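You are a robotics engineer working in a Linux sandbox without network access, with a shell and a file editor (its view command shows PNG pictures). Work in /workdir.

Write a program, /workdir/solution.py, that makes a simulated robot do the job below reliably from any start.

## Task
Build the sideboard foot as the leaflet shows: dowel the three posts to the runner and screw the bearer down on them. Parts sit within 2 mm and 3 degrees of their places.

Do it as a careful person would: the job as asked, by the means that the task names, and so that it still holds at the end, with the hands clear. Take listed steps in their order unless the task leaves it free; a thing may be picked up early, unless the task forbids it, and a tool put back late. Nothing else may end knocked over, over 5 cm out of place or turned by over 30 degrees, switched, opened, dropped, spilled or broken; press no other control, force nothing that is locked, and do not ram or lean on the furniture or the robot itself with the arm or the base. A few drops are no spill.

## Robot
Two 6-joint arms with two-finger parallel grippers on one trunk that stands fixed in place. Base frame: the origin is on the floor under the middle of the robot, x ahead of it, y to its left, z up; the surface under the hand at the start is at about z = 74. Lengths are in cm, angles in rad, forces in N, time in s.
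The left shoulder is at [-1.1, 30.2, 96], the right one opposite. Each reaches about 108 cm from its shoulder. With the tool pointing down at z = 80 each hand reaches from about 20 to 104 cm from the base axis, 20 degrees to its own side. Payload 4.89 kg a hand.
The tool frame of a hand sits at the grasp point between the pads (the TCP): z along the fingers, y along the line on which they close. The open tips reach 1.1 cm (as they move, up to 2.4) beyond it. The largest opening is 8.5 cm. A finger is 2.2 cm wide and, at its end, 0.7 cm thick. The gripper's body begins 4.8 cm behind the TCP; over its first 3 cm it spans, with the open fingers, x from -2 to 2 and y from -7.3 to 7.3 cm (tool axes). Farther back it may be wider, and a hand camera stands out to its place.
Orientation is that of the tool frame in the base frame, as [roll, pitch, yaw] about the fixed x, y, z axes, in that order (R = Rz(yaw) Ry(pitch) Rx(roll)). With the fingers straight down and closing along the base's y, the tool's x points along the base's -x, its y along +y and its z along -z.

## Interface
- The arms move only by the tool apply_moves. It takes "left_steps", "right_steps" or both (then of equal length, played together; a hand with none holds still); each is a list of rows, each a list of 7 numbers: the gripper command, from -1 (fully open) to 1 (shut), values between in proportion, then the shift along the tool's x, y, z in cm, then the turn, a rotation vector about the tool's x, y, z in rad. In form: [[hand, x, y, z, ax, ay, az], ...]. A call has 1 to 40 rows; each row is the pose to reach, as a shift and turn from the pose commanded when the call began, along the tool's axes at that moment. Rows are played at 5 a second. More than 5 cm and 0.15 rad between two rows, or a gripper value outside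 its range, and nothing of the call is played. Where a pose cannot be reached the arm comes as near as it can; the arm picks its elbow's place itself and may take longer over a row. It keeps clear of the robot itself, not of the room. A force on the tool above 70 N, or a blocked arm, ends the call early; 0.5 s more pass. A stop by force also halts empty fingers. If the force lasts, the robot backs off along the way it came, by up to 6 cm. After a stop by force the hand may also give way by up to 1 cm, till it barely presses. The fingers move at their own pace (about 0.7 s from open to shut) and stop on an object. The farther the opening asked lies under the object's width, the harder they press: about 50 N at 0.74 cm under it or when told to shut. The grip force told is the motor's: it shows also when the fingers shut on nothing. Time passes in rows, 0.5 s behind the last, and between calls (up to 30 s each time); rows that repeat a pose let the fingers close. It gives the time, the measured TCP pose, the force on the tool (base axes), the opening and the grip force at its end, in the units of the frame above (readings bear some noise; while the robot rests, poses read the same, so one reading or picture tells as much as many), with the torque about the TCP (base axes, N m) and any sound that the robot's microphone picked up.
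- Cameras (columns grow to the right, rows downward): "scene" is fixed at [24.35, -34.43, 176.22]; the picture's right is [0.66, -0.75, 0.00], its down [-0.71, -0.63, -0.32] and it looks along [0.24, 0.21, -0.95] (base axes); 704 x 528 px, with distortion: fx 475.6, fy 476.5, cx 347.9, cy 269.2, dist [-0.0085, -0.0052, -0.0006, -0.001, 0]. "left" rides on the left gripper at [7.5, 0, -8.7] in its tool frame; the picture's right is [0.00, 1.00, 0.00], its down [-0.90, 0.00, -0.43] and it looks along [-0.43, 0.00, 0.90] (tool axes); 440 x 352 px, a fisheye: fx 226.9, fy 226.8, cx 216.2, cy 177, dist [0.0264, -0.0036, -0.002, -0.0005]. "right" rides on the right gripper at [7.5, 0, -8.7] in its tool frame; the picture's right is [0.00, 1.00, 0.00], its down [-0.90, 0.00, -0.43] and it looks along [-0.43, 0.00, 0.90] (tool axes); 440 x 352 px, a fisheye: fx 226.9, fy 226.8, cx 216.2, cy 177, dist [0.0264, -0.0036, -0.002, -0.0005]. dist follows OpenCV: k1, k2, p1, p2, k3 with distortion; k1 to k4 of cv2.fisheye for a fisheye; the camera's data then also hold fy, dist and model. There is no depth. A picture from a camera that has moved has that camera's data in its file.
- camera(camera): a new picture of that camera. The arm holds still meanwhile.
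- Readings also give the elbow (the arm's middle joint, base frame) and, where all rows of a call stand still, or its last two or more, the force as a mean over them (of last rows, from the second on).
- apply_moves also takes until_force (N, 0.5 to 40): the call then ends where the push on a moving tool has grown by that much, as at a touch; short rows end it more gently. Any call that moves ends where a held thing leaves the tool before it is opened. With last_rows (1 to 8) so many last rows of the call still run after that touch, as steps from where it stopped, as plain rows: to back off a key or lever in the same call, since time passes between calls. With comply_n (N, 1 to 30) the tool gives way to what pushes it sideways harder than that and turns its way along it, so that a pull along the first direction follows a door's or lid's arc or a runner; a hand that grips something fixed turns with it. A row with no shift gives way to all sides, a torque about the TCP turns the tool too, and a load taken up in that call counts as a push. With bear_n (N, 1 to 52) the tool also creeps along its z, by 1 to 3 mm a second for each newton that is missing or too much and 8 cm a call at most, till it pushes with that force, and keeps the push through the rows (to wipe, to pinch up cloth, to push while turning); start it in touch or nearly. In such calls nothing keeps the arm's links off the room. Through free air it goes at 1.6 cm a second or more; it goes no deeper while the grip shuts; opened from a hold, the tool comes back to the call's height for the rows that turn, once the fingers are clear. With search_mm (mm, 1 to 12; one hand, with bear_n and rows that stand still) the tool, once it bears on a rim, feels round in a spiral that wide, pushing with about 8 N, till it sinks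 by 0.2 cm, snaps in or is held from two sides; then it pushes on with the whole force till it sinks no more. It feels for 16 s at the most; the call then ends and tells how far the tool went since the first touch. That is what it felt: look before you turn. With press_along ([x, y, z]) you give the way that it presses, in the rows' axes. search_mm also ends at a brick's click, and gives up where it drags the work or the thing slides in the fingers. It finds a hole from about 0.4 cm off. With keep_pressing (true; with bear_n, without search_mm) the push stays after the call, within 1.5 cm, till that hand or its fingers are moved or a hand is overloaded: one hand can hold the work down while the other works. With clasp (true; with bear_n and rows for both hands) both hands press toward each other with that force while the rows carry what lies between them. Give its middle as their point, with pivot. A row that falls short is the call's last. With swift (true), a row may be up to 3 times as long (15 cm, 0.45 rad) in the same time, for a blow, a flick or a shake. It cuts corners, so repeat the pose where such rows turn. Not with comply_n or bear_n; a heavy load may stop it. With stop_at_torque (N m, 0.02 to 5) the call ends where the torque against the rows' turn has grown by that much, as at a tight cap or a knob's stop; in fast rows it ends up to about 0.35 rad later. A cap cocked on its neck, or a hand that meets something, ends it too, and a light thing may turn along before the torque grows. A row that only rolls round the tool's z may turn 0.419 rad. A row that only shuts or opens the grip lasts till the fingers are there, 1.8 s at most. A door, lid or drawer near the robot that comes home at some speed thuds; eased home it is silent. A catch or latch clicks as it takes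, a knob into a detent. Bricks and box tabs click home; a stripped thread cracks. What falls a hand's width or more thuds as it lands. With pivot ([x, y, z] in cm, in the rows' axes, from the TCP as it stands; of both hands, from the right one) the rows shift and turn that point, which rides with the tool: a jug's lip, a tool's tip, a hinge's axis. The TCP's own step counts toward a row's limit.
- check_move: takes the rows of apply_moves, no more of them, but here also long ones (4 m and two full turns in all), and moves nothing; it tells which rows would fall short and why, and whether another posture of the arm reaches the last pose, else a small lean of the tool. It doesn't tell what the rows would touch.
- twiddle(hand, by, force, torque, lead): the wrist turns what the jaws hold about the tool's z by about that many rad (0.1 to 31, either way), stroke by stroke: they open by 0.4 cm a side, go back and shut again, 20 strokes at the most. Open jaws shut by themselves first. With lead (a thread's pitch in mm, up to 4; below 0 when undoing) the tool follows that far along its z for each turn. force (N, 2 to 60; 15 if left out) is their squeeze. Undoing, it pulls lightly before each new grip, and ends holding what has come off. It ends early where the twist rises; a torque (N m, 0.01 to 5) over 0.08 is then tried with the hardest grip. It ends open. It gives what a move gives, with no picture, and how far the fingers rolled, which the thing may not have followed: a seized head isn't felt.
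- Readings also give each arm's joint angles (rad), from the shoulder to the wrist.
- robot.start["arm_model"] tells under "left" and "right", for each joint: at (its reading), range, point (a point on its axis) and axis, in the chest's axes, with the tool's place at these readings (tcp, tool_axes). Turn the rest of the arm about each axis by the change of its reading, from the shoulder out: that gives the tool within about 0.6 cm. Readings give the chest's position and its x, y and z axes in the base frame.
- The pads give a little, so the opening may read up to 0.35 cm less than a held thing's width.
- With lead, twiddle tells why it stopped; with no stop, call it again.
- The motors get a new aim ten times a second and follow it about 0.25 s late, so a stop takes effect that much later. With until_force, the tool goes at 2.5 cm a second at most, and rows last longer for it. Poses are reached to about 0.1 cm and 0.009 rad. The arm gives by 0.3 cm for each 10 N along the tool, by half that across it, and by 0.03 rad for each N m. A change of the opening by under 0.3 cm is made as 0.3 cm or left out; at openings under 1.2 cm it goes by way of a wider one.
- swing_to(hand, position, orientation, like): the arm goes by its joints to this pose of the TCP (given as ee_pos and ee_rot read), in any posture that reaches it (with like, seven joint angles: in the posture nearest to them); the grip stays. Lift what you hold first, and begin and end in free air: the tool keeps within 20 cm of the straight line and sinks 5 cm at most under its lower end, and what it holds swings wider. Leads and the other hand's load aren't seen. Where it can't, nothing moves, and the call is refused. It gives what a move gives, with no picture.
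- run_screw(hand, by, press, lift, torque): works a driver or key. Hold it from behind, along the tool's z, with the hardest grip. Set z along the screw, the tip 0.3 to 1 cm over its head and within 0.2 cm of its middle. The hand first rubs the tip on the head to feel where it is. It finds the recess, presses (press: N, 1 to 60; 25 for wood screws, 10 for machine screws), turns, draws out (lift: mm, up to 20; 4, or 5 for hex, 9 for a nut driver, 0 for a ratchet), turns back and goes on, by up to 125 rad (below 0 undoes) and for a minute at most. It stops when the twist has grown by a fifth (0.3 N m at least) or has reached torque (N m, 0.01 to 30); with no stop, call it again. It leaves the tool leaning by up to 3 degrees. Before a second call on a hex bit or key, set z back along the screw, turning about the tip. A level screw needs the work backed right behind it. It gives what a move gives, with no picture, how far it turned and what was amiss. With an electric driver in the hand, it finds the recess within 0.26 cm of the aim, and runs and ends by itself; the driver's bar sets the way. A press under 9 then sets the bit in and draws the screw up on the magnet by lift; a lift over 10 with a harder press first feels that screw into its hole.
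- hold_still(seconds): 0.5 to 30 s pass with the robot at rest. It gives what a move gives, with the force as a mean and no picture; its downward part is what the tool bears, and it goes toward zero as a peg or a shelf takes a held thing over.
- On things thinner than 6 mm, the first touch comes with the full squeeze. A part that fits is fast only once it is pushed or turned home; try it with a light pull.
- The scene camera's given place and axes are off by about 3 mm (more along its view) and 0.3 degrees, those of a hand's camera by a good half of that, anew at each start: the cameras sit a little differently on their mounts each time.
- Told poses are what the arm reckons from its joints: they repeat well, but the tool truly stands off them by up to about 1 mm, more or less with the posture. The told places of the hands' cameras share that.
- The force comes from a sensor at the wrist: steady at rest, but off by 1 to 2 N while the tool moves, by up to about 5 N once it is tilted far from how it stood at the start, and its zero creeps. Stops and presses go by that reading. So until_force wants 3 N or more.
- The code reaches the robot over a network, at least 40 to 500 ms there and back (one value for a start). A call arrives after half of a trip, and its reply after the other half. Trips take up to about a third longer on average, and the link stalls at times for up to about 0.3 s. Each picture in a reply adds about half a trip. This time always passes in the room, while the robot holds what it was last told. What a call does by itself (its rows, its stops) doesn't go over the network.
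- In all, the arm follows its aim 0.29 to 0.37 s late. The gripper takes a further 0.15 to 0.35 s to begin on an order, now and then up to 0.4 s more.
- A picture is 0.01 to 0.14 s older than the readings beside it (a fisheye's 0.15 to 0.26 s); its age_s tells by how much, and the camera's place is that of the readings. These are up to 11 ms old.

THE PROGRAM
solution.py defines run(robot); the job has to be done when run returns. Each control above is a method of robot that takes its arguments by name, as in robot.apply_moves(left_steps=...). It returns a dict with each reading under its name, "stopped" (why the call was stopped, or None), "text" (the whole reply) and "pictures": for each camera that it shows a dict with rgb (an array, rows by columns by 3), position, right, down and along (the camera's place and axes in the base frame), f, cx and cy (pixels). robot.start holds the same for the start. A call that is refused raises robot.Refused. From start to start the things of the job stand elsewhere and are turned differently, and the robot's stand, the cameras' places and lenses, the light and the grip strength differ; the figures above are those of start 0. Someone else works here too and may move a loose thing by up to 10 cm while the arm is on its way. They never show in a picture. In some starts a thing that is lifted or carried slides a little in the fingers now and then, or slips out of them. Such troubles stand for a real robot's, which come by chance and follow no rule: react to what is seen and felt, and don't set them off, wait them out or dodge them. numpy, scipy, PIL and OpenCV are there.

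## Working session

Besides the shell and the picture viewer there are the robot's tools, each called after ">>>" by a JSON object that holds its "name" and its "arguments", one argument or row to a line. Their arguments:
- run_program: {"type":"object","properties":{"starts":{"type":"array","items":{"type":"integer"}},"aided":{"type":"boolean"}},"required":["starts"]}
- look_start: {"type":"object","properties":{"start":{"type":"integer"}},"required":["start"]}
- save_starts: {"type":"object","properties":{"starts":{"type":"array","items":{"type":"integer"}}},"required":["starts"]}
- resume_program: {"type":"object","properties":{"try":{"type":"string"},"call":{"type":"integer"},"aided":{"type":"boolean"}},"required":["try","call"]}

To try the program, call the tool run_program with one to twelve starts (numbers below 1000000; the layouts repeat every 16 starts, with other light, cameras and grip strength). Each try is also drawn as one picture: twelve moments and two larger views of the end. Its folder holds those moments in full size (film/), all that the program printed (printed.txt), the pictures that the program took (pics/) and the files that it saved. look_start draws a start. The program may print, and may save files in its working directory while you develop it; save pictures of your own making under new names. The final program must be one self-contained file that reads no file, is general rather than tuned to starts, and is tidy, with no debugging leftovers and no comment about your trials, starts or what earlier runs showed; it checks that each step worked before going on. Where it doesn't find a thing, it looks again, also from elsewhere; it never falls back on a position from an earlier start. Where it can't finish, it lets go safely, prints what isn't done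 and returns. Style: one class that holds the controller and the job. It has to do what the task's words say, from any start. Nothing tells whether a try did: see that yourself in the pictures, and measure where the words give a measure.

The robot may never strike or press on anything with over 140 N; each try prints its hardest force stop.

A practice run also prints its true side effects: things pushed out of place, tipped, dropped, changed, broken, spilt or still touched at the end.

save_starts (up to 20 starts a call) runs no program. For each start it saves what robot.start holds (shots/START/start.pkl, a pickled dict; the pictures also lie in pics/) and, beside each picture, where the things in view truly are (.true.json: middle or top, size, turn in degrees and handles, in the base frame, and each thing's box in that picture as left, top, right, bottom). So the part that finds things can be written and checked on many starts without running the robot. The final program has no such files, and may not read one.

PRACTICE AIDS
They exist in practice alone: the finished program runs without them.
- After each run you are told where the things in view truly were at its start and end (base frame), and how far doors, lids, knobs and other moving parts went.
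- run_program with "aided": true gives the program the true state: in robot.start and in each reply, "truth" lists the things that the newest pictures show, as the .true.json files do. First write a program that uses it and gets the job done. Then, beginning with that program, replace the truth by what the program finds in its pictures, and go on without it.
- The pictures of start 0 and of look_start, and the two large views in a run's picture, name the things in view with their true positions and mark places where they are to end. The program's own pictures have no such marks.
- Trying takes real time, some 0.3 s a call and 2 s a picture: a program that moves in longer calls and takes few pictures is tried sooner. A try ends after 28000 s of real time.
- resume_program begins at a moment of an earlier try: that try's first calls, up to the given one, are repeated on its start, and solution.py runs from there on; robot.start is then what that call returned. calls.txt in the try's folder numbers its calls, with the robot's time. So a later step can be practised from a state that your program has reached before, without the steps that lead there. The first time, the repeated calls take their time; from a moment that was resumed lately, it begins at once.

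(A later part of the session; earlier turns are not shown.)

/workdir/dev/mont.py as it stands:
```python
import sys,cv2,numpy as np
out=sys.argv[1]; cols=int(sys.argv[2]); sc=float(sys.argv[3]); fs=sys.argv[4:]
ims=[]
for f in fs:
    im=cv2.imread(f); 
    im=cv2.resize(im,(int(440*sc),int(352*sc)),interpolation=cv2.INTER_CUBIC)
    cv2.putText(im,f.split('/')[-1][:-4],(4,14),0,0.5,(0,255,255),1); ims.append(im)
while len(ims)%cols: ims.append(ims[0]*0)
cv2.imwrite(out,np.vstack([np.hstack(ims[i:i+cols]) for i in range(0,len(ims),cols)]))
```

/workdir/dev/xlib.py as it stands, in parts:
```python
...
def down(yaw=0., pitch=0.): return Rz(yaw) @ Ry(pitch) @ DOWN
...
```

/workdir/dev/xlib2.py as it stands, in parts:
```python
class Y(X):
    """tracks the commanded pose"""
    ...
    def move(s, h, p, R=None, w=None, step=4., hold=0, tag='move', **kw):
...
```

>>> {"name": "run_program", "arguments": {
  "starts": [5],
  "aided": true
}}

```text
start 5: the program ran to its end; ended at 155 s after 85 calls; force stops 1, the hardest at 70 N; side effects: none; picture: runs/003_start5/film.png
truly, at the start (base frame, cm): foot runner middle [49.8, -6.0, 75.3], turned -94.0 degrees; wide post middle [42.8, 24.5, 77.0], turned 179.0 degrees; narrow post middle [56.9, 23.7, 77.0], turned -178.0 degrees; wide post middle [67.6, 11.7, 77.0], turned 158.0 degrees; foot bearer middle [37.3, -2.6, 74.9], turned -79.0 degrees; wooden dowel middle [33.8, -32.1, 77.8], turned -85.0 degrees; wooden dowel middle [34.1, -35.1, 77.8], turned -85.0 degrees; wood screw middle [34.4, -38.1, 76.6], turned -85.0 degrees; wooden dowel middle [34.6, -41.1, 77.8], turned -85.0 degrees; wood screw middle [36.9, -31.9, 76.6], turned -85.0 degrees; wooden dowel middle [37.1,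 -34.9, 77.8], turned -85.0 degrees; wooden dowel middle [37.3, -37.8, 77.8], turned -85.0 degrees; wood screw middle [37.6, -40.8, 76.6], turned -85.0 degrees; cross screwdriver middle [50.3, -44.4, 84.1], turned -114.0 degrees; electric cross screwdriver middle [53.7, -36.7, 89.9], turned -114.0 degrees; way bar (green end pushed in: it drives in; red: o middle [53.3, -36.5, 84.8], slid to 0.5 (shut -0.5, open 0.5)
truly, at the end (base frame, cm): foot runner middle [49.0, -6.0, 75.3], turned -93.0 degrees; wide post middle [42.8, 24.5, 77.0], turned 179.0 degrees; narrow post middle [56.9, 23.7, 77.0], turned -178.0 degrees; wide post middle [67.6, 11.7, 77.0], turned 158.0 degrees; foot bearer middle [37.3, -2.6, 74.9], turned -79.0 degrees; wooden dowel middle [49.7, 8.0, 76.9], turned -94.0 degrees; wooden dowel middle [49.6, 4.8, 77.2], turned -86.0 degrees; wooden dowel middle [33.8, -41.2, 77.8], turned -85.0 degrees; wooden dowel middle [36.3, -34.9, 77.8], turned -85.0 degrees; wooden dowel middle [36.6, -37.9, 77.8], turned -85.0 degrees; electric cross screwdriver middle [53.7, -36.7, 89.9], turned -114.0 degrees; cross screwdriver middle [50.3, -44.4, 84.1], turned -114.0 degrees; way bar (green end pushed in: it drives in; red: o middle [53.3, -36.5, 84.8], slid to 0.5 (shut -0.5, open 0.5); screw stand middle [34.9, -36.6, 75.9], turned -86.0 degrees; tool block middle [52.0, -40.7, 77.5], turned -114.0 degrees; striped model door middle [52.2, 42.5, 79.5], turned -90.0 degrees
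truly, parts that move: way bar (green end pushed in: it drives in; red: o slides from -5 (shut) to 5 (open) mm: 5 at the start, 5 to 5 on the way, 5 at the end; electric cross screwdriver shaft turns from 0 (shut) to 360 (open) degrees: -0 at the start, -0 to -0 on the way, -0 at the end
ze': [0.8, 0.8, 3.0], 'yaw': -85.0, 'tilt': 0, 'foot_top_z': [76.3, 79.3]}, {'name': 'wooden dowel', 'centre': [36.6, -37.9, 77.8], 'size': [0.8, 0.8, 3.0], 'yaw': -85.0, 'tilt': 0, 'foot_top_z': [76.3, 79.3]}] [{'name': 'foot runner', 'centre': [49.1, -6.0, 75.3], 'size': [36.0, 5.0, 2.6], 'yaw': -93.0, 'tilt': 180, 'foot_top_z': [74.0, 76.6]}]
jaw      t143.1 r [51.16, 4.73, 79.02] e [0.02 0.   0.05] [ 0 -3  0] F [0.2, 0.1, -0.2] T [-0.04, 0.04, 0.01] w 2.41 g 0.0 
      | left_mean force: [-0.72, -0.14, -0.7]
      | right_mean force: [0.37, 0.24, 0.23]
      | stops so far: 1, the hardest at 70 N
move     t145.2 r [50.97, 4.71, 82.01] e [-0.17 -0.02 -1.96] [4 9 0] F [0.5, -0.2, 0.1] T [0.01, 0.05, -0.02] w 2.41 g 0.1 
      | left_mean force: [-0.81, -0.21, -0.7]
      | right_mean force: [0.21, -0.4, 0.31]
      | stops so far: 1, the hardest at 70 N
[{'name': 'wooden dowel', 'centre': [49.7, 8.0, 76.9], 'size': [0.8, 0.8, 3.0], 'yaw': -94.0, 'tilt': 0, 'foot_top_z': [75.4, 78.4]}, {'name': 'wooden dowel', 'centre': [49.6, 4.8, 77.2], 'size': [0.8, 0.8, 3.0], 'yaw': -86.0, 'tilt': 0, 'foot_top_z': [75.7, 78.7]}, {'name': 'wooden dowel', 'centre': [33.8, -41.2, 77.8], 'size': [0.8, 0.8, 3.0], 'yaw': -85.0, 'tilt': 0, 'foot_top_z': [76.3, 79.3]}, {'name': 'wooden dowel', 'centre': [36.3, -34.9, 77.8], 'size': [0.8, 0.8, 3.0], 'yaw': -85.0, 'tilt': 0, 'foot_top_z': [76.3, 79.3]}, {'name': 'wooden dowel', 'centre': [36.6, -37.9, 77.8], 'size': [0.8, 0.8, 3.0], 'yaw': -85.0, 'tilt': 0,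 'foot_top_z': [76.3, 79.3]}]
move     t148.6 r [39.99, -35.05, 97.92] e [-0.01 -0.05 -2.08] [7 6 2] F [0.7, -0.8, 0.3] T [0.11, 0.13, 0.0] w 2.41 g 0.1 
      | stops so far: 1, the hardest at 70 N
move     t150.8 l [42.75, 24.45, 90.0] e [-0.05 -0.05  0.  ] [0 0 0] F [-1.0, -0.1, -0.4] T [0.02, -0.14, 0.0] w 8.51 g 0.0 
      | left_mean force: [-0.25, -0.51, -0.78]
      | right_mean force: [0.21, 0.16, 0.25]
      | stops so far: 1, the hardest at 70 N
move     t153.1 l [50.67, 6.41, 89.98] e [-0.   -0.06 -0.02] [-2 -2  1] F [-1.2, 0.8, -0.9] T [-0.13, -0.19, 0.0] w 8.51 g 0.2 
      | left_mean force: [-0.8, -0.35, -0.69]
      | right_mean force: [0.12, 0.47, 0.35]
      | stops so far: 1, the hardest at 70 N
move     t154.8 l [50.6, 6.37, 84.01] e [-0.07 -0.1   0.01] [-2 -2  1] F [-0.7, -0.1, -0.4] T [0.02, -0.11, -0.01] w 8.51 g 0.0 
      | left_mean force: [-0.18, -0.14, -0.9]
      | right_mean force: [0.08, 0.36, 0.22]
      | stops so far: 1, the hardest at 70 N
```

```bash
cd /workdir/runs/003_start5; grep -v "left_mean\|stops so far" printed.txt | cut -c1-330; python3 /workdir/dev/mont.py /workdir/pics/a.png 4 1.0 d0?.png d1[bdfj].png p[12].png
```

```text
move     t2.5 l [44.94, 34.94, 104.98] e [-0.06 -0.06 -0.02] [-4 -2  0] F [-0.8, 0.0, -0.8] T [0.04, -0.12, 0.01] w 8.51 g 0.1 
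move     t4.7 r [39.99, -24.98, 100.01] e [-0.01  0.02  0.01] [-4  0  2] F [0.1, 0.7, 0.2] T [-0.09, 0.01, 0.01] w 8.51 g 0.1 
move     t7.3 r [49.84, -6.0, 84.37] e [0.04 0.   0.07] [-3  2  1] F [-0.3, 0.1, 0.7] T [-0.03, -0.05, 0.0] w 8.51 g 0.0 
      | right_mean force: [0.38, 0.96, 0.53]
move     t10.6 r [49.83, -6.0, 84.37] e [0.03 0.   0.07] [-2 -1 -1] F [0.1, 0.4, 0.7] T [-0.06, 0.01, 0.0] w 8.51 g 0.1 
      | right_mean force: [0.2, 0.07, 0.78]
move     t15.8 r [49.85, -5.98, 84.41] e [0.05 0.02 0.11] [-2  0 -3] F [0.5, 0.9, 0.9] T [-0.14, 0.05, 0.0] w 8.51 g 0.1 
      | right_mean force: [0.43, 0.73, 0.66]
move     t19.1 r [50.68, 6.47, 84.33] e [0.01 0.   0.03] [-2  0 -4] F [0.4, 0.1, -0.1] T [-0.01, 0.05, -0.01] w 8.51 g 0.1 
      | right_mean force: [0.44, 0.05, 0.26]
move     t22.4 r [50.69, 6.46, 84.34] e [ 0.02 -0.01  0.04] [ 1  1 -1] F [0.1, -0.7, 0.3] T [0.09, -0.01, 0.01] w 8.51 g 0.0 
      | right_mean force: [0.01, -0.66, 0.49]
move     t27.6 r [50.69, 6.45, 84.34] e [ 0.02 -0.02  0.04] [-3  3  3] F [0.5, 0.2, 0.1] T [-0.04, 0.06, 0.0] w 8.51 g 0.0 
      | right_mean force: [0.79, 0.16, 0.23]
move     t30.9 r [48.9, -18.47, 84.38] e [-0.03 -0.    0.08] [-1  2 -2] F [0.1, 0.7, 0.5] T [-0.1, 0.02, 0.0] w 8.51 g 0.0 
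      | right_mean force: [0.21, 0.37, 0.58]
move     t33.0 r [49.75, -5.96, 84.34] e [-0.05  0.04  0.04] [-1  2 -2] F [0.0, -0.4, 0.8] T [0.06, -0.02, 0.0] w 8.51 g 0.0 
      | right_mean force: [0.27, 0.49, 0.78]
move     t34.2 r [49.86, -5.94, 84.36] e [0.03 0.03 0.06] [-1  2 -2] F [-0.6, 0.1, 0.5] T [-0.01, -0.09, 0.01] w 8.51 g 0.1 
move     t35.4 r [49.86, -5.94, 84.37] e [ 0.   -0.    0.07] [-1  2 -2] F [-0.7, 0.1, 0.4] T [-0.02, -0.11, 0.0] w 8.51 g 0.0 
move     t36.5 r [49.94, -5.91, 84.35] e [ 0.05 -0.    0.05] [-1  2 -2] F [-0.2, 0.0, 0.0] T [0.0, -0.04, 0.02] w 8.51 g 0.1 
move     t37.7 r [49.94, -5.91, 84.36] e [ 0.02 -0.03  0.06] [-1  2 -2] F [-0.2, 0.2, -0.5] T [-0.02, -0.05, 0.01] w 8.51 g 0.0 
move     t38.9 r [49.94, -5.91, 84.36] e [ 0.05 -0.    0.06] [-1  2 -2] F [-0.1, 0.1, -0.2] T [-0.01, -0.02, 0.01] w 8.51 g 0.0 
move     t40.1 r [49.86, -5.95, 84.36] e [ 0.   -0.01  0.06] [-1  2 -2] F [-0.7, -0.2, -0.6] T [0.02, -0.09, 0.0] w 8.51 g 0.1 
move     t41.2 r [49.86, -5.95, 84.36] e [0.03 0.02 0.06] [-1  2 -2] F [-0.7, -0.1, -0.2] T [0.01, -0.08, 0.0] w 8.51 g 0.0 
move     t42.4 r [49.86, -5.95, 84.36] e [0.06 0.05 0.06] [-1  2 -2] F [-0.7, 0.2, 0.2] T [-0.03, -0.09, 0.0] w 8.51 g 0.1 
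move     t43.6 r [49.75, -5.95, 84.38] e [-0.02  0.08  0.08] [-1  2 -2] F [-0.2, -0.6, -0.2] T [0.08, -0.03, 0.0] w 8.51 g 0.2 
move     t46.4 r [33.75, -32.06, 85.98] e [-0.05  0.04 -0.02] [ 5  2 -4] F [0.1, 1.1, 0.1] T [-0.16, 0.01, 0.0] w 2.44 g 0.0 
      | right_mean force: [-0.4, -0.2, 0.04]
move     t48.3 r [33.75, -32.05, 80.6] e [-0.05  0.05  0.  ] [ 5  2 -4] F [0.6, 0.0, 0.8] T [0.0, 0.08, 0.01] w 2.44 g 0.1 
fine     t49.5 r [33.8, -32.14, 80.61] e [-0.05  0.01  0.01] [ 2  0 -7] F [0.8, -0.2, 1.3] T [0.04, 0.1, 0.02] w 2.44 g 0.0 
      fine err [ 0.   -0.04  0.01] [-3. -2. -4.]
jaw      t51.6 r [33.8, -32.14, 80.61] e [-0.05  0.01  0.01] [4 0 2] F [0.8, 0.5, 1.2] T [-0.05, 0.11, 0.02] w 0.79 g 47.0 
      | right_mean force: [0.73, 0.51, 1.06]
move     t53.3 r [33.79, -32.13, 81.61] e [-0.06  0.02  0.01] [4 0 2] F [0.5, 0.3, -0.1] T [-0.05, 0.08, -0.01] w 0.79 g 46.5 
move     t55.5 r [33.8, -32.13, 85.64] e [-0.05  0.02  0.04] [4 0 2] F [-0.1, -0.1, 0.3] T [0.01, -0.01, -0.02] w 0.79 g 46.9 
      | right_mean force: [0.11, -0.1, 0.04]
move     t59.0 r [50.76, 8.08, 85.07] e [-0.02  0.01  0.07] [ 6  2 -4] F [0.3, -0.1, 0.0] T [0.03, 0.02, 0.0] w 0.79 g 46.5 
      | right_mean force: [0.44, 0.43, 0.03]
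move     t61.1 r [50.76, 8.08, 81.36] e [-0.02  0.01  0.06] [ 6  2 -4] F [0.4, 0.1, 1.1] T [-0.02, 0.04, 0.02] w 0.79 g 46.6 
fine     t62.3 r [50.82, 8.07, 81.29] e [0.01 0.02 0.05] [ 2  0 -8] F [0.3, -0.2, 1.0] T [0.02, 0.04, 0.02] w 0.79 g 47.1 
      fine err [ 0.04  0.   -0.01] [-4. -2. -4.]
fine     t63.5 r [50.82, 8.07, 81.31] e [0.05 0.02 0.06] [-2 -2 -2] F [1.0, -0.1, 1.1] T [-0.01, 0.15, 0.02] w 0.79 g 47.1 
      fine err [0.04 0.   0.01] [-4. -2.  5.]
touch    t66.8 r [50.79, 8.07, 80.5] e [0.02 0.02 0.45] [-2 -4 -2] F [1.2, 0.4, 0.8] T [-0.03, 0.11, 0.02] w 0.76 g 46.7 stopped in row 13 (right hand): the force on the tool changed by as much as was asked; the commanded pose now lies on the row's line, as far along as the tool got
      | stopped in row 13 (right hand): the force on the tool changed by as much as was asked; the commanded pose now lies on the row's line, as far along as the tool got
search   t84.3 r [50.29, 8.5, 79.88] e [-0.5   0.43 -0.62] [ 4 13 -2] F [-2.6, -3.3, 7.3] T [-0.06, -0.05, 0.0] w 0.76 g 47.1 
      | right_mean force: [0.39, -0.09, 8.29]
      | the right tool went since the first touch: [-0.49, 0.43, -0.52]
bear30   t87.0 r [50.47, 8.59, 79.0] e [ 0.18  0.09 -0.88] [ 4 -4  2] F [-2.2, -4.3, 25.9] T [-0.03, 0.2, 0.02] w 0.76 g 46.7 
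      | right_mean force: [-4.18, -5.16, 22.87]
bear45   t89.6 r [50.46, 8.6, 78.97] e [-0.01  0.01 -0.03] [-2 -3 -2] F [-6.5, -7.5, 44.2] T [-0.24, 0.24, 0.0] w 0.76 g 46.8 
      | right_mean force: [-6.36, -7.31, 42.59]
[{'name': 'wooden dowel', 'centre': [50.3, 8.6, 76.8], 'size': [0.8, 0.8, 3.0], 'yaw': -94.0, 'tilt': 0, 'foot_top_z': [75.3, 78.3]}, {'name': 'wooden dowel', 'centre': [34.1, -35.1, 77.8], 'size': [0.8, 0.8, 3.0], 'yaw': -85.0, 'tilt': 0, 'foot_top_z': [76.3, 79.3]}, {'name': 'wooden dowel', 'centre': [34.6, -41.1, 77.8], 'size
jaw      t92.4 r [50.5, 8.61, 78.97] e [0.04 0.01 0.  ] [ 0 -2  0] F [0.1, -0.1, 0.5] T [0.02, 0.02, 0.01] w 2.41 g 0.0 
      | right_mean force: [0.41, -0.02, 0.52]
move     t94.5 r [50.41, 8.57, 82.07] e [-0.05 -0.03 -1.9 ] [-3  5  0] F [0.8, -0.1, 0.3] T [0.02, 0.09, -0.01] w 2.41 g 0.1 
      | right_mean force: [0.64, -0.18, 0.19]
[{'name': 'wooden dowel', 'centre': [50.3, 8.6, 76.9], 'size': [0.8, 0.8, 3.0], 'yaw': -94.0, 'tilt': 0, 'foot_top_z': [75.4, 78.4]}, {'name': 'wooden dowel', 'centre': [34.1, -35.1, 77.8], 'size': [0.8, 0.8, 3.0], 'yaw': -85.0, 'tilt': 0, 'foot_top_z': [76.3, 79.3]}, {'name': 'wooden dowel', 'centre': [34.6, -41.1, 77.8], 'size
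move     t98.3 r [33.84, -35.04, 84.21] e [-0.26  0.06 -1.79] [-2  4 -2] F [0.8, -0.2, 0.1] T [0.03, 0.13, -0.01] w 2.41 g 0.0 
      | right_mean force: [0.06, -0.92, 0.35]
move     t100.0 r [33.86, -35.03, 80.26] e [-0.24  0.07 -0.34] [-1  5 -2] F [0.8, 0.0, 0.2] T [-0.03, 0.11, 0.01] w 2.44 g 0.1 stopped in row 5 (right hand): the force on the tool passed its limit at 70 N (the readings are from after the stop); the commanded pose is now the measured one
      | stopped in row 5 (right hand): the force on the tool passed its limit at 70 N (the readings are from after the stop); the commanded pose is now the measured one
fine     t101.1 r [34.19, -35.15, 80.59] e [ 0.09 -0.05 -0.01] [-2  4 -2] F [0.4, 0.4, 0.8] T [-0.08, 0.07, -0.01] w 2.41 g 0.1 
      fine err [ 0.09 -0.05 -0.01] [-2.  4. -2.]
jaw      t103.7 r [34.19, -35.15, 80.6] e [ 0.09 -0.05 -0.  ] [-2  4 -2] F [-0.3, 0.0, 1.1] T [0.01, -0.04, -0.01] w 0.76 g 46.6 
      | right_mean force: [0.17, 0.28, 0.82]
move     t105.4 r [34.16, -35.16, 81.62] e [ 0.06 -0.06  0.02] [-2  4 -2] F [0.7, 0.1, -0.5] T [-0.02, 0.1, -0.01] w 0.76 g 46.5 
move     t107.6 r [34.18, -35.16, 85.61] e [ 0.08 -0.06  0.01] [-2  4 -2] F [-0.1, -0.2, 0.2] T [0.02, -0.02, -0.01] w 0.76 g 46.7 
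      | right_mean force: [0.16, -0.21, 0.23]
move     t111.1 r [50.55, 4.86, 84.99] e [-0.01 -0.01 -0.01] [ 0 -5  4] F [0.4, -0.8, 0.2] T [0.11, 0.05, 0.01] w 0.76 g 46.8 
      | right_mean force: [0.73, 0.1, 0.02]
move     t113.1 r [50.59, 4.9, 81.25] e [ 0.03  0.03 -0.05] [ 0 -3  4] F [0.1, -0.6, 0.4] T [0.08, 0.03, 0.02] w 0.76 g 46.2 
fine     t114.2 r [50.59, 4.9, 81.25] e [ 0.06  0.05 -0.1 ] [-5  1 -1] F [0.5, -0.9, 0.9] T [0.12, 0.09, 0.03] w 0.76 g 47.0 
      fine err [ 0.03  0.03 -0.05] [-5.  4. -5.]
fine     t115.4 r [50.56, 4.79, 81.36] e [ 0.06 -0.03 -0.04] [ 1  1 -5] F [0.0, 0.1, 0.0] T [-0.01, -0.02, 0.0] w 0.76 g 47.0 
      fine err [-0.   -0.08  0.06] [ 7. -0. -5.]
touch    t117.9 r [50.57, 4.83, 80.89] e [0.07 0.01 0.69] [ 1  1 -5] F [0.6, -0.9, 1.1] T [0.12, 0.08, 0.02] w 0.76 g 46.9 stopped in row 9 (right hand): the force on the tool changed by as much as was asked; the commanded pose now lies on the row's line, as far along as the tool got
      | stopped in row 9 (right hand): the force on the tool changed by as much as was asked; the commanded pose now lies on the row's line, as far along as the tool got
search   t135.0 r [50.99, 4.69, 79.99] e [ 0.42 -0.14 -0.9 ] [ 5 10  3] F [-0.8, 0.8, 2.1] T [0.02, -0.04, 0.0] w 0.76 g 46.5 stopped in row 6 (right hand): it sank and bears again, or is held from two sides; the commanded pose is now the measured one
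      | right_mean force: [0.46, -0.85, 8.41]
      | the right tool went since the first touch: [0.41, -0.14, -0.9]
      | stopped in row 6 (right hand): it sank and bears again, or is held from two sides; the commanded pose is now the measured one
bear30   t137.7 r [51.14, 4.7, 79.28] e [ 0.15  0.01 -0.71] [4 2 2] F [-1.0, -1.7, 23.7] T [-0.07, 0.2, 0.04] w 0.76 g 46.5 
      | right_mean force: [-2.37, -2.38, 21.95]
bear45   t140.3 r [51.14, 4.73, 78.97] e [ 0.    0.03 -0.31] [-7 -6 -2] F [-6.7, -8.8, 46.0] T [-0.42, 0.23, -0.03] w 0.76 g 46.2 
      | right_mean force: [-5.23, -7.68, 41.21]
[{'name': 'wooden dowel', 'centre': [49.7, 8.0, 76.9], 'size': [0.8, 0.8, 3.0], 'yaw': -94.0, 'tilt': 0, 'foot_top_z': [75.4, 78.4]}, {'name': 'wooden dowel', 'centre': [49.9, 4.8, 77.3], 'size': [0.8, 0.8, 3.0], 'yaw': -86.0, 'tilt': 20, 'foot_top_z': [75.8, 78.9]}, {'name': 'wooden dowel', 'centre': [33.8, -41.2, 77.8], 'size'
jaw      t143.1 r [51.16, 4.73, 79.02] e [0.02 0.   0.05] [ 0 -3  0] F [0.2, 0.1, -0.2] T [-0.04, 0.04, 0.01] w 2.41 g 0.0 
      | right_mean force: [0.37, 0.24, 0.23]
move     t145.2 r [50.97, 4.71, 82.01] e [-0.17 -0.02 -1.96] [4 9 0] F [0.5, -0.2, 0.1] T [0.01, 0.05, -0.02] w 2.41 g 0.1 
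      | right_mean force: [0.21, -0.4, 0.31]
[{'name': 'wooden dowel', 'centre': [49.7, 8.0, 76.9], 'size': [0.8, 0.8, 3.0], 'yaw': -94.0, 'tilt': 0, 'foot_top_z': [75.4, 78.4]}, {'name': 'wooden dowel', 'centre': [49.6, 4.8, 77.2], 'size': [0.8, 0.8, 3.0], 'yaw': -86.0, 'tilt': 0, 'foot_top_z': [75.7, 78.7]}, {'name': 'wooden dowel', 'centre': [33.8, -41.2, 77.8], 'size':
move     t148.6 r [39.99, -35.05, 97.92] e [-0.01 -0.05 -2.08] [7 6 2] F [0.7, -0.8, 0.3] T [0.11, 0.13, 0.0] w 2.41 g 0.1 
move     t150.8 l [42.75, 24.45, 90.0] e [-0.05 -0.05  0.  ] [0 0 0] F [-1.0, -0.1, -0.4] T [0.02, -0.14, 0.0] w 8.51 g 0.0 
      | right_mean force: [0.21, 0.16, 0.25]
move     t153.1 l [50.67, 6.41, 89.98] e [-0.   -0.06 -0.02] [-2 -2  1] F [-1.2, 0.8, -0.9] T [-0.13, -0.19, 0.0] w 8.51 g 0.2 
      | right_mean force: [0.12, 0.47, 0.35]
move     t154.8 l [50.6, 6.37, 84.01] e [-0.07 -0.1   0.01] [-2 -2  1] F [-0.7, -0.1, -0.4] T [0.02, -0.11, -0.01] w 8.51 g 0.0 
      | right_mean force: [0.08, 0.36, 0.22]
```

View /workdir/pics/a.png

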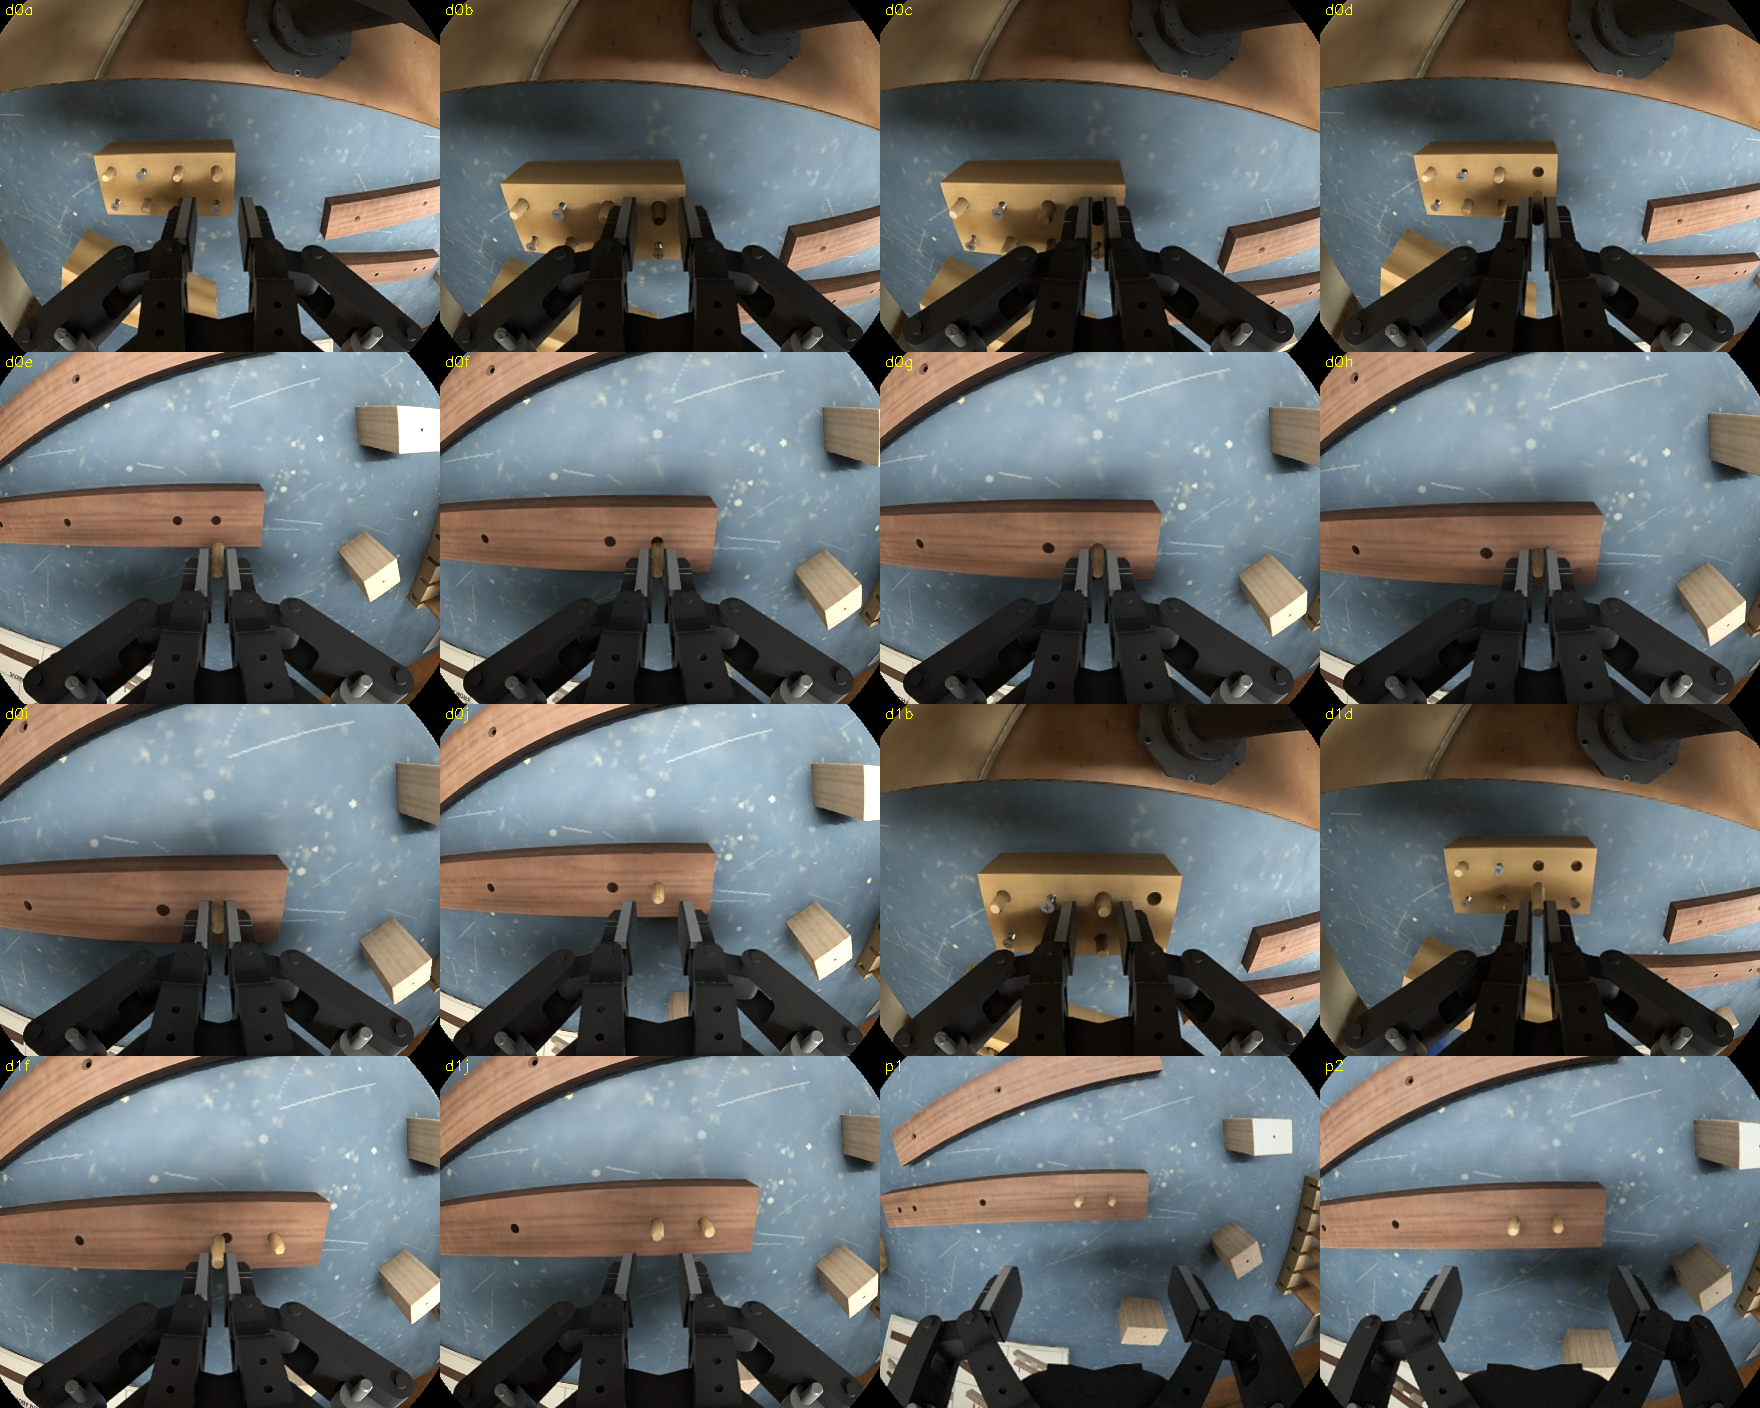

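```bash
cd /workdir; cat > dev/x3.py <<'E'
def run(robot):
    x = Y(robot); x.note = lambda res, tag='', h=None: (setattr(x, 'last', res), res['stopped'] and print(tag, res['stopped']), res)[-1]
    T = {}
    def pic(h, name):
        r = x.pic(h, name)
        for t in r['truth']:
            if t['name'] != 'wide post': T[t['name']] = t
        json.dump(r['truth'], open(name + '.truth', 'w'))
        return r
    for t in robot.start['truth']: T[t['name']] = t
    for h in ('left', 'right'): x.move(h, [*x.cmd[h][0][:2], 107], down())
    x.move('left', [40, 18, 106], down(), hold=2); r = pic('left', 'sL1')
    x.move('right', [40, -28, 106], down(), hold=2); pic('right', 'sR1')
    x.move('right', [56, -42, 108], down(), hold=2); pic('right', 'sR2')
    x.move('left', [56, 6, 108], down(), hold=2); pic('left', 'sL2')
    posts = [t for t in r['truth'] if t['name'].endswith(' post') and t['centre'][1] < 36]
    x.move('left', [48, 12, 98], down())
    for i, t in enumerate(posts):
        x.move('left', [*t['centre'][:2], 88], down(), hold=2); pic('left', f'post{i}')
    def ax(n):
        t = T[n]; a = np.radians(t['yaw']); return np.array(t['centre']), np.array([np.cos(a), np.sin(a), 0]), a + np.pi / 2
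    c, u, yr = ax('foot bearer'); x.move('left', [c[0] + 2, c[1], 88], down(yr), hold=2); pic('left', 'bearer')
    c, u, yr = ax('foot runner')
    for i, (k, dy, z) in enumerate([(0, 0, 86), (-9, 1.1, 84), (-9, -1.1, 84)]):
        p = c + k * u; x.move('left', [p[0], p[1], z], down(yr + dy), hold=2); pic('left', f'runL{i}')
    x.move('left', [40, 35, 104], down())
    t = T['electric cross screwdriver']; a = np.radians(t['yaw'] + 90)
    x.move('right', [*t['centre'][:2], 108], down(a))
    x.move('right', [*t['centre'][:2], 101], down(a), hold=2); pic('right', 'drv')
    c, u, yr = ax('foot runner')
    x.move('right', [c[0] - 2, c[1], 104], down(yr))
    for i, (k, dy, z) in enumerate([(0, 0, 86), (-9, 1.1, 84), (-9, -1.1, 84)]):
        p = c + k * u; x.move('right', [p[0], p[1], z], down(yr + dy), hold=2); pic('right', f'runR{i}')
    x.move('right', [35, -5, 104], down())
    ds = [t for t in robot.start['truth'] if t['name'] in ('wooden dowel', 'wood screw')]
    if ds:
        S = np.mean([t['centre'] for t in ds], 0); a = np.radians(ds[0]['yaw'] + 90)
        x.move('right', [S[0] - 2, S[1], 104], down(a), w=3)
        x.move('right', [S[0] - 1, S[1], 87], down(a), hold=2); pic('right', 'stand0')
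        x.move('right', [S[0] + 0.5, S[1], 83.5], down(a), hold=2); pic('right', 'stand1')
E
cat dev/xlib.py dev/xlib2.py dev/x3.py > solution.py
```

```text
(no output)
```

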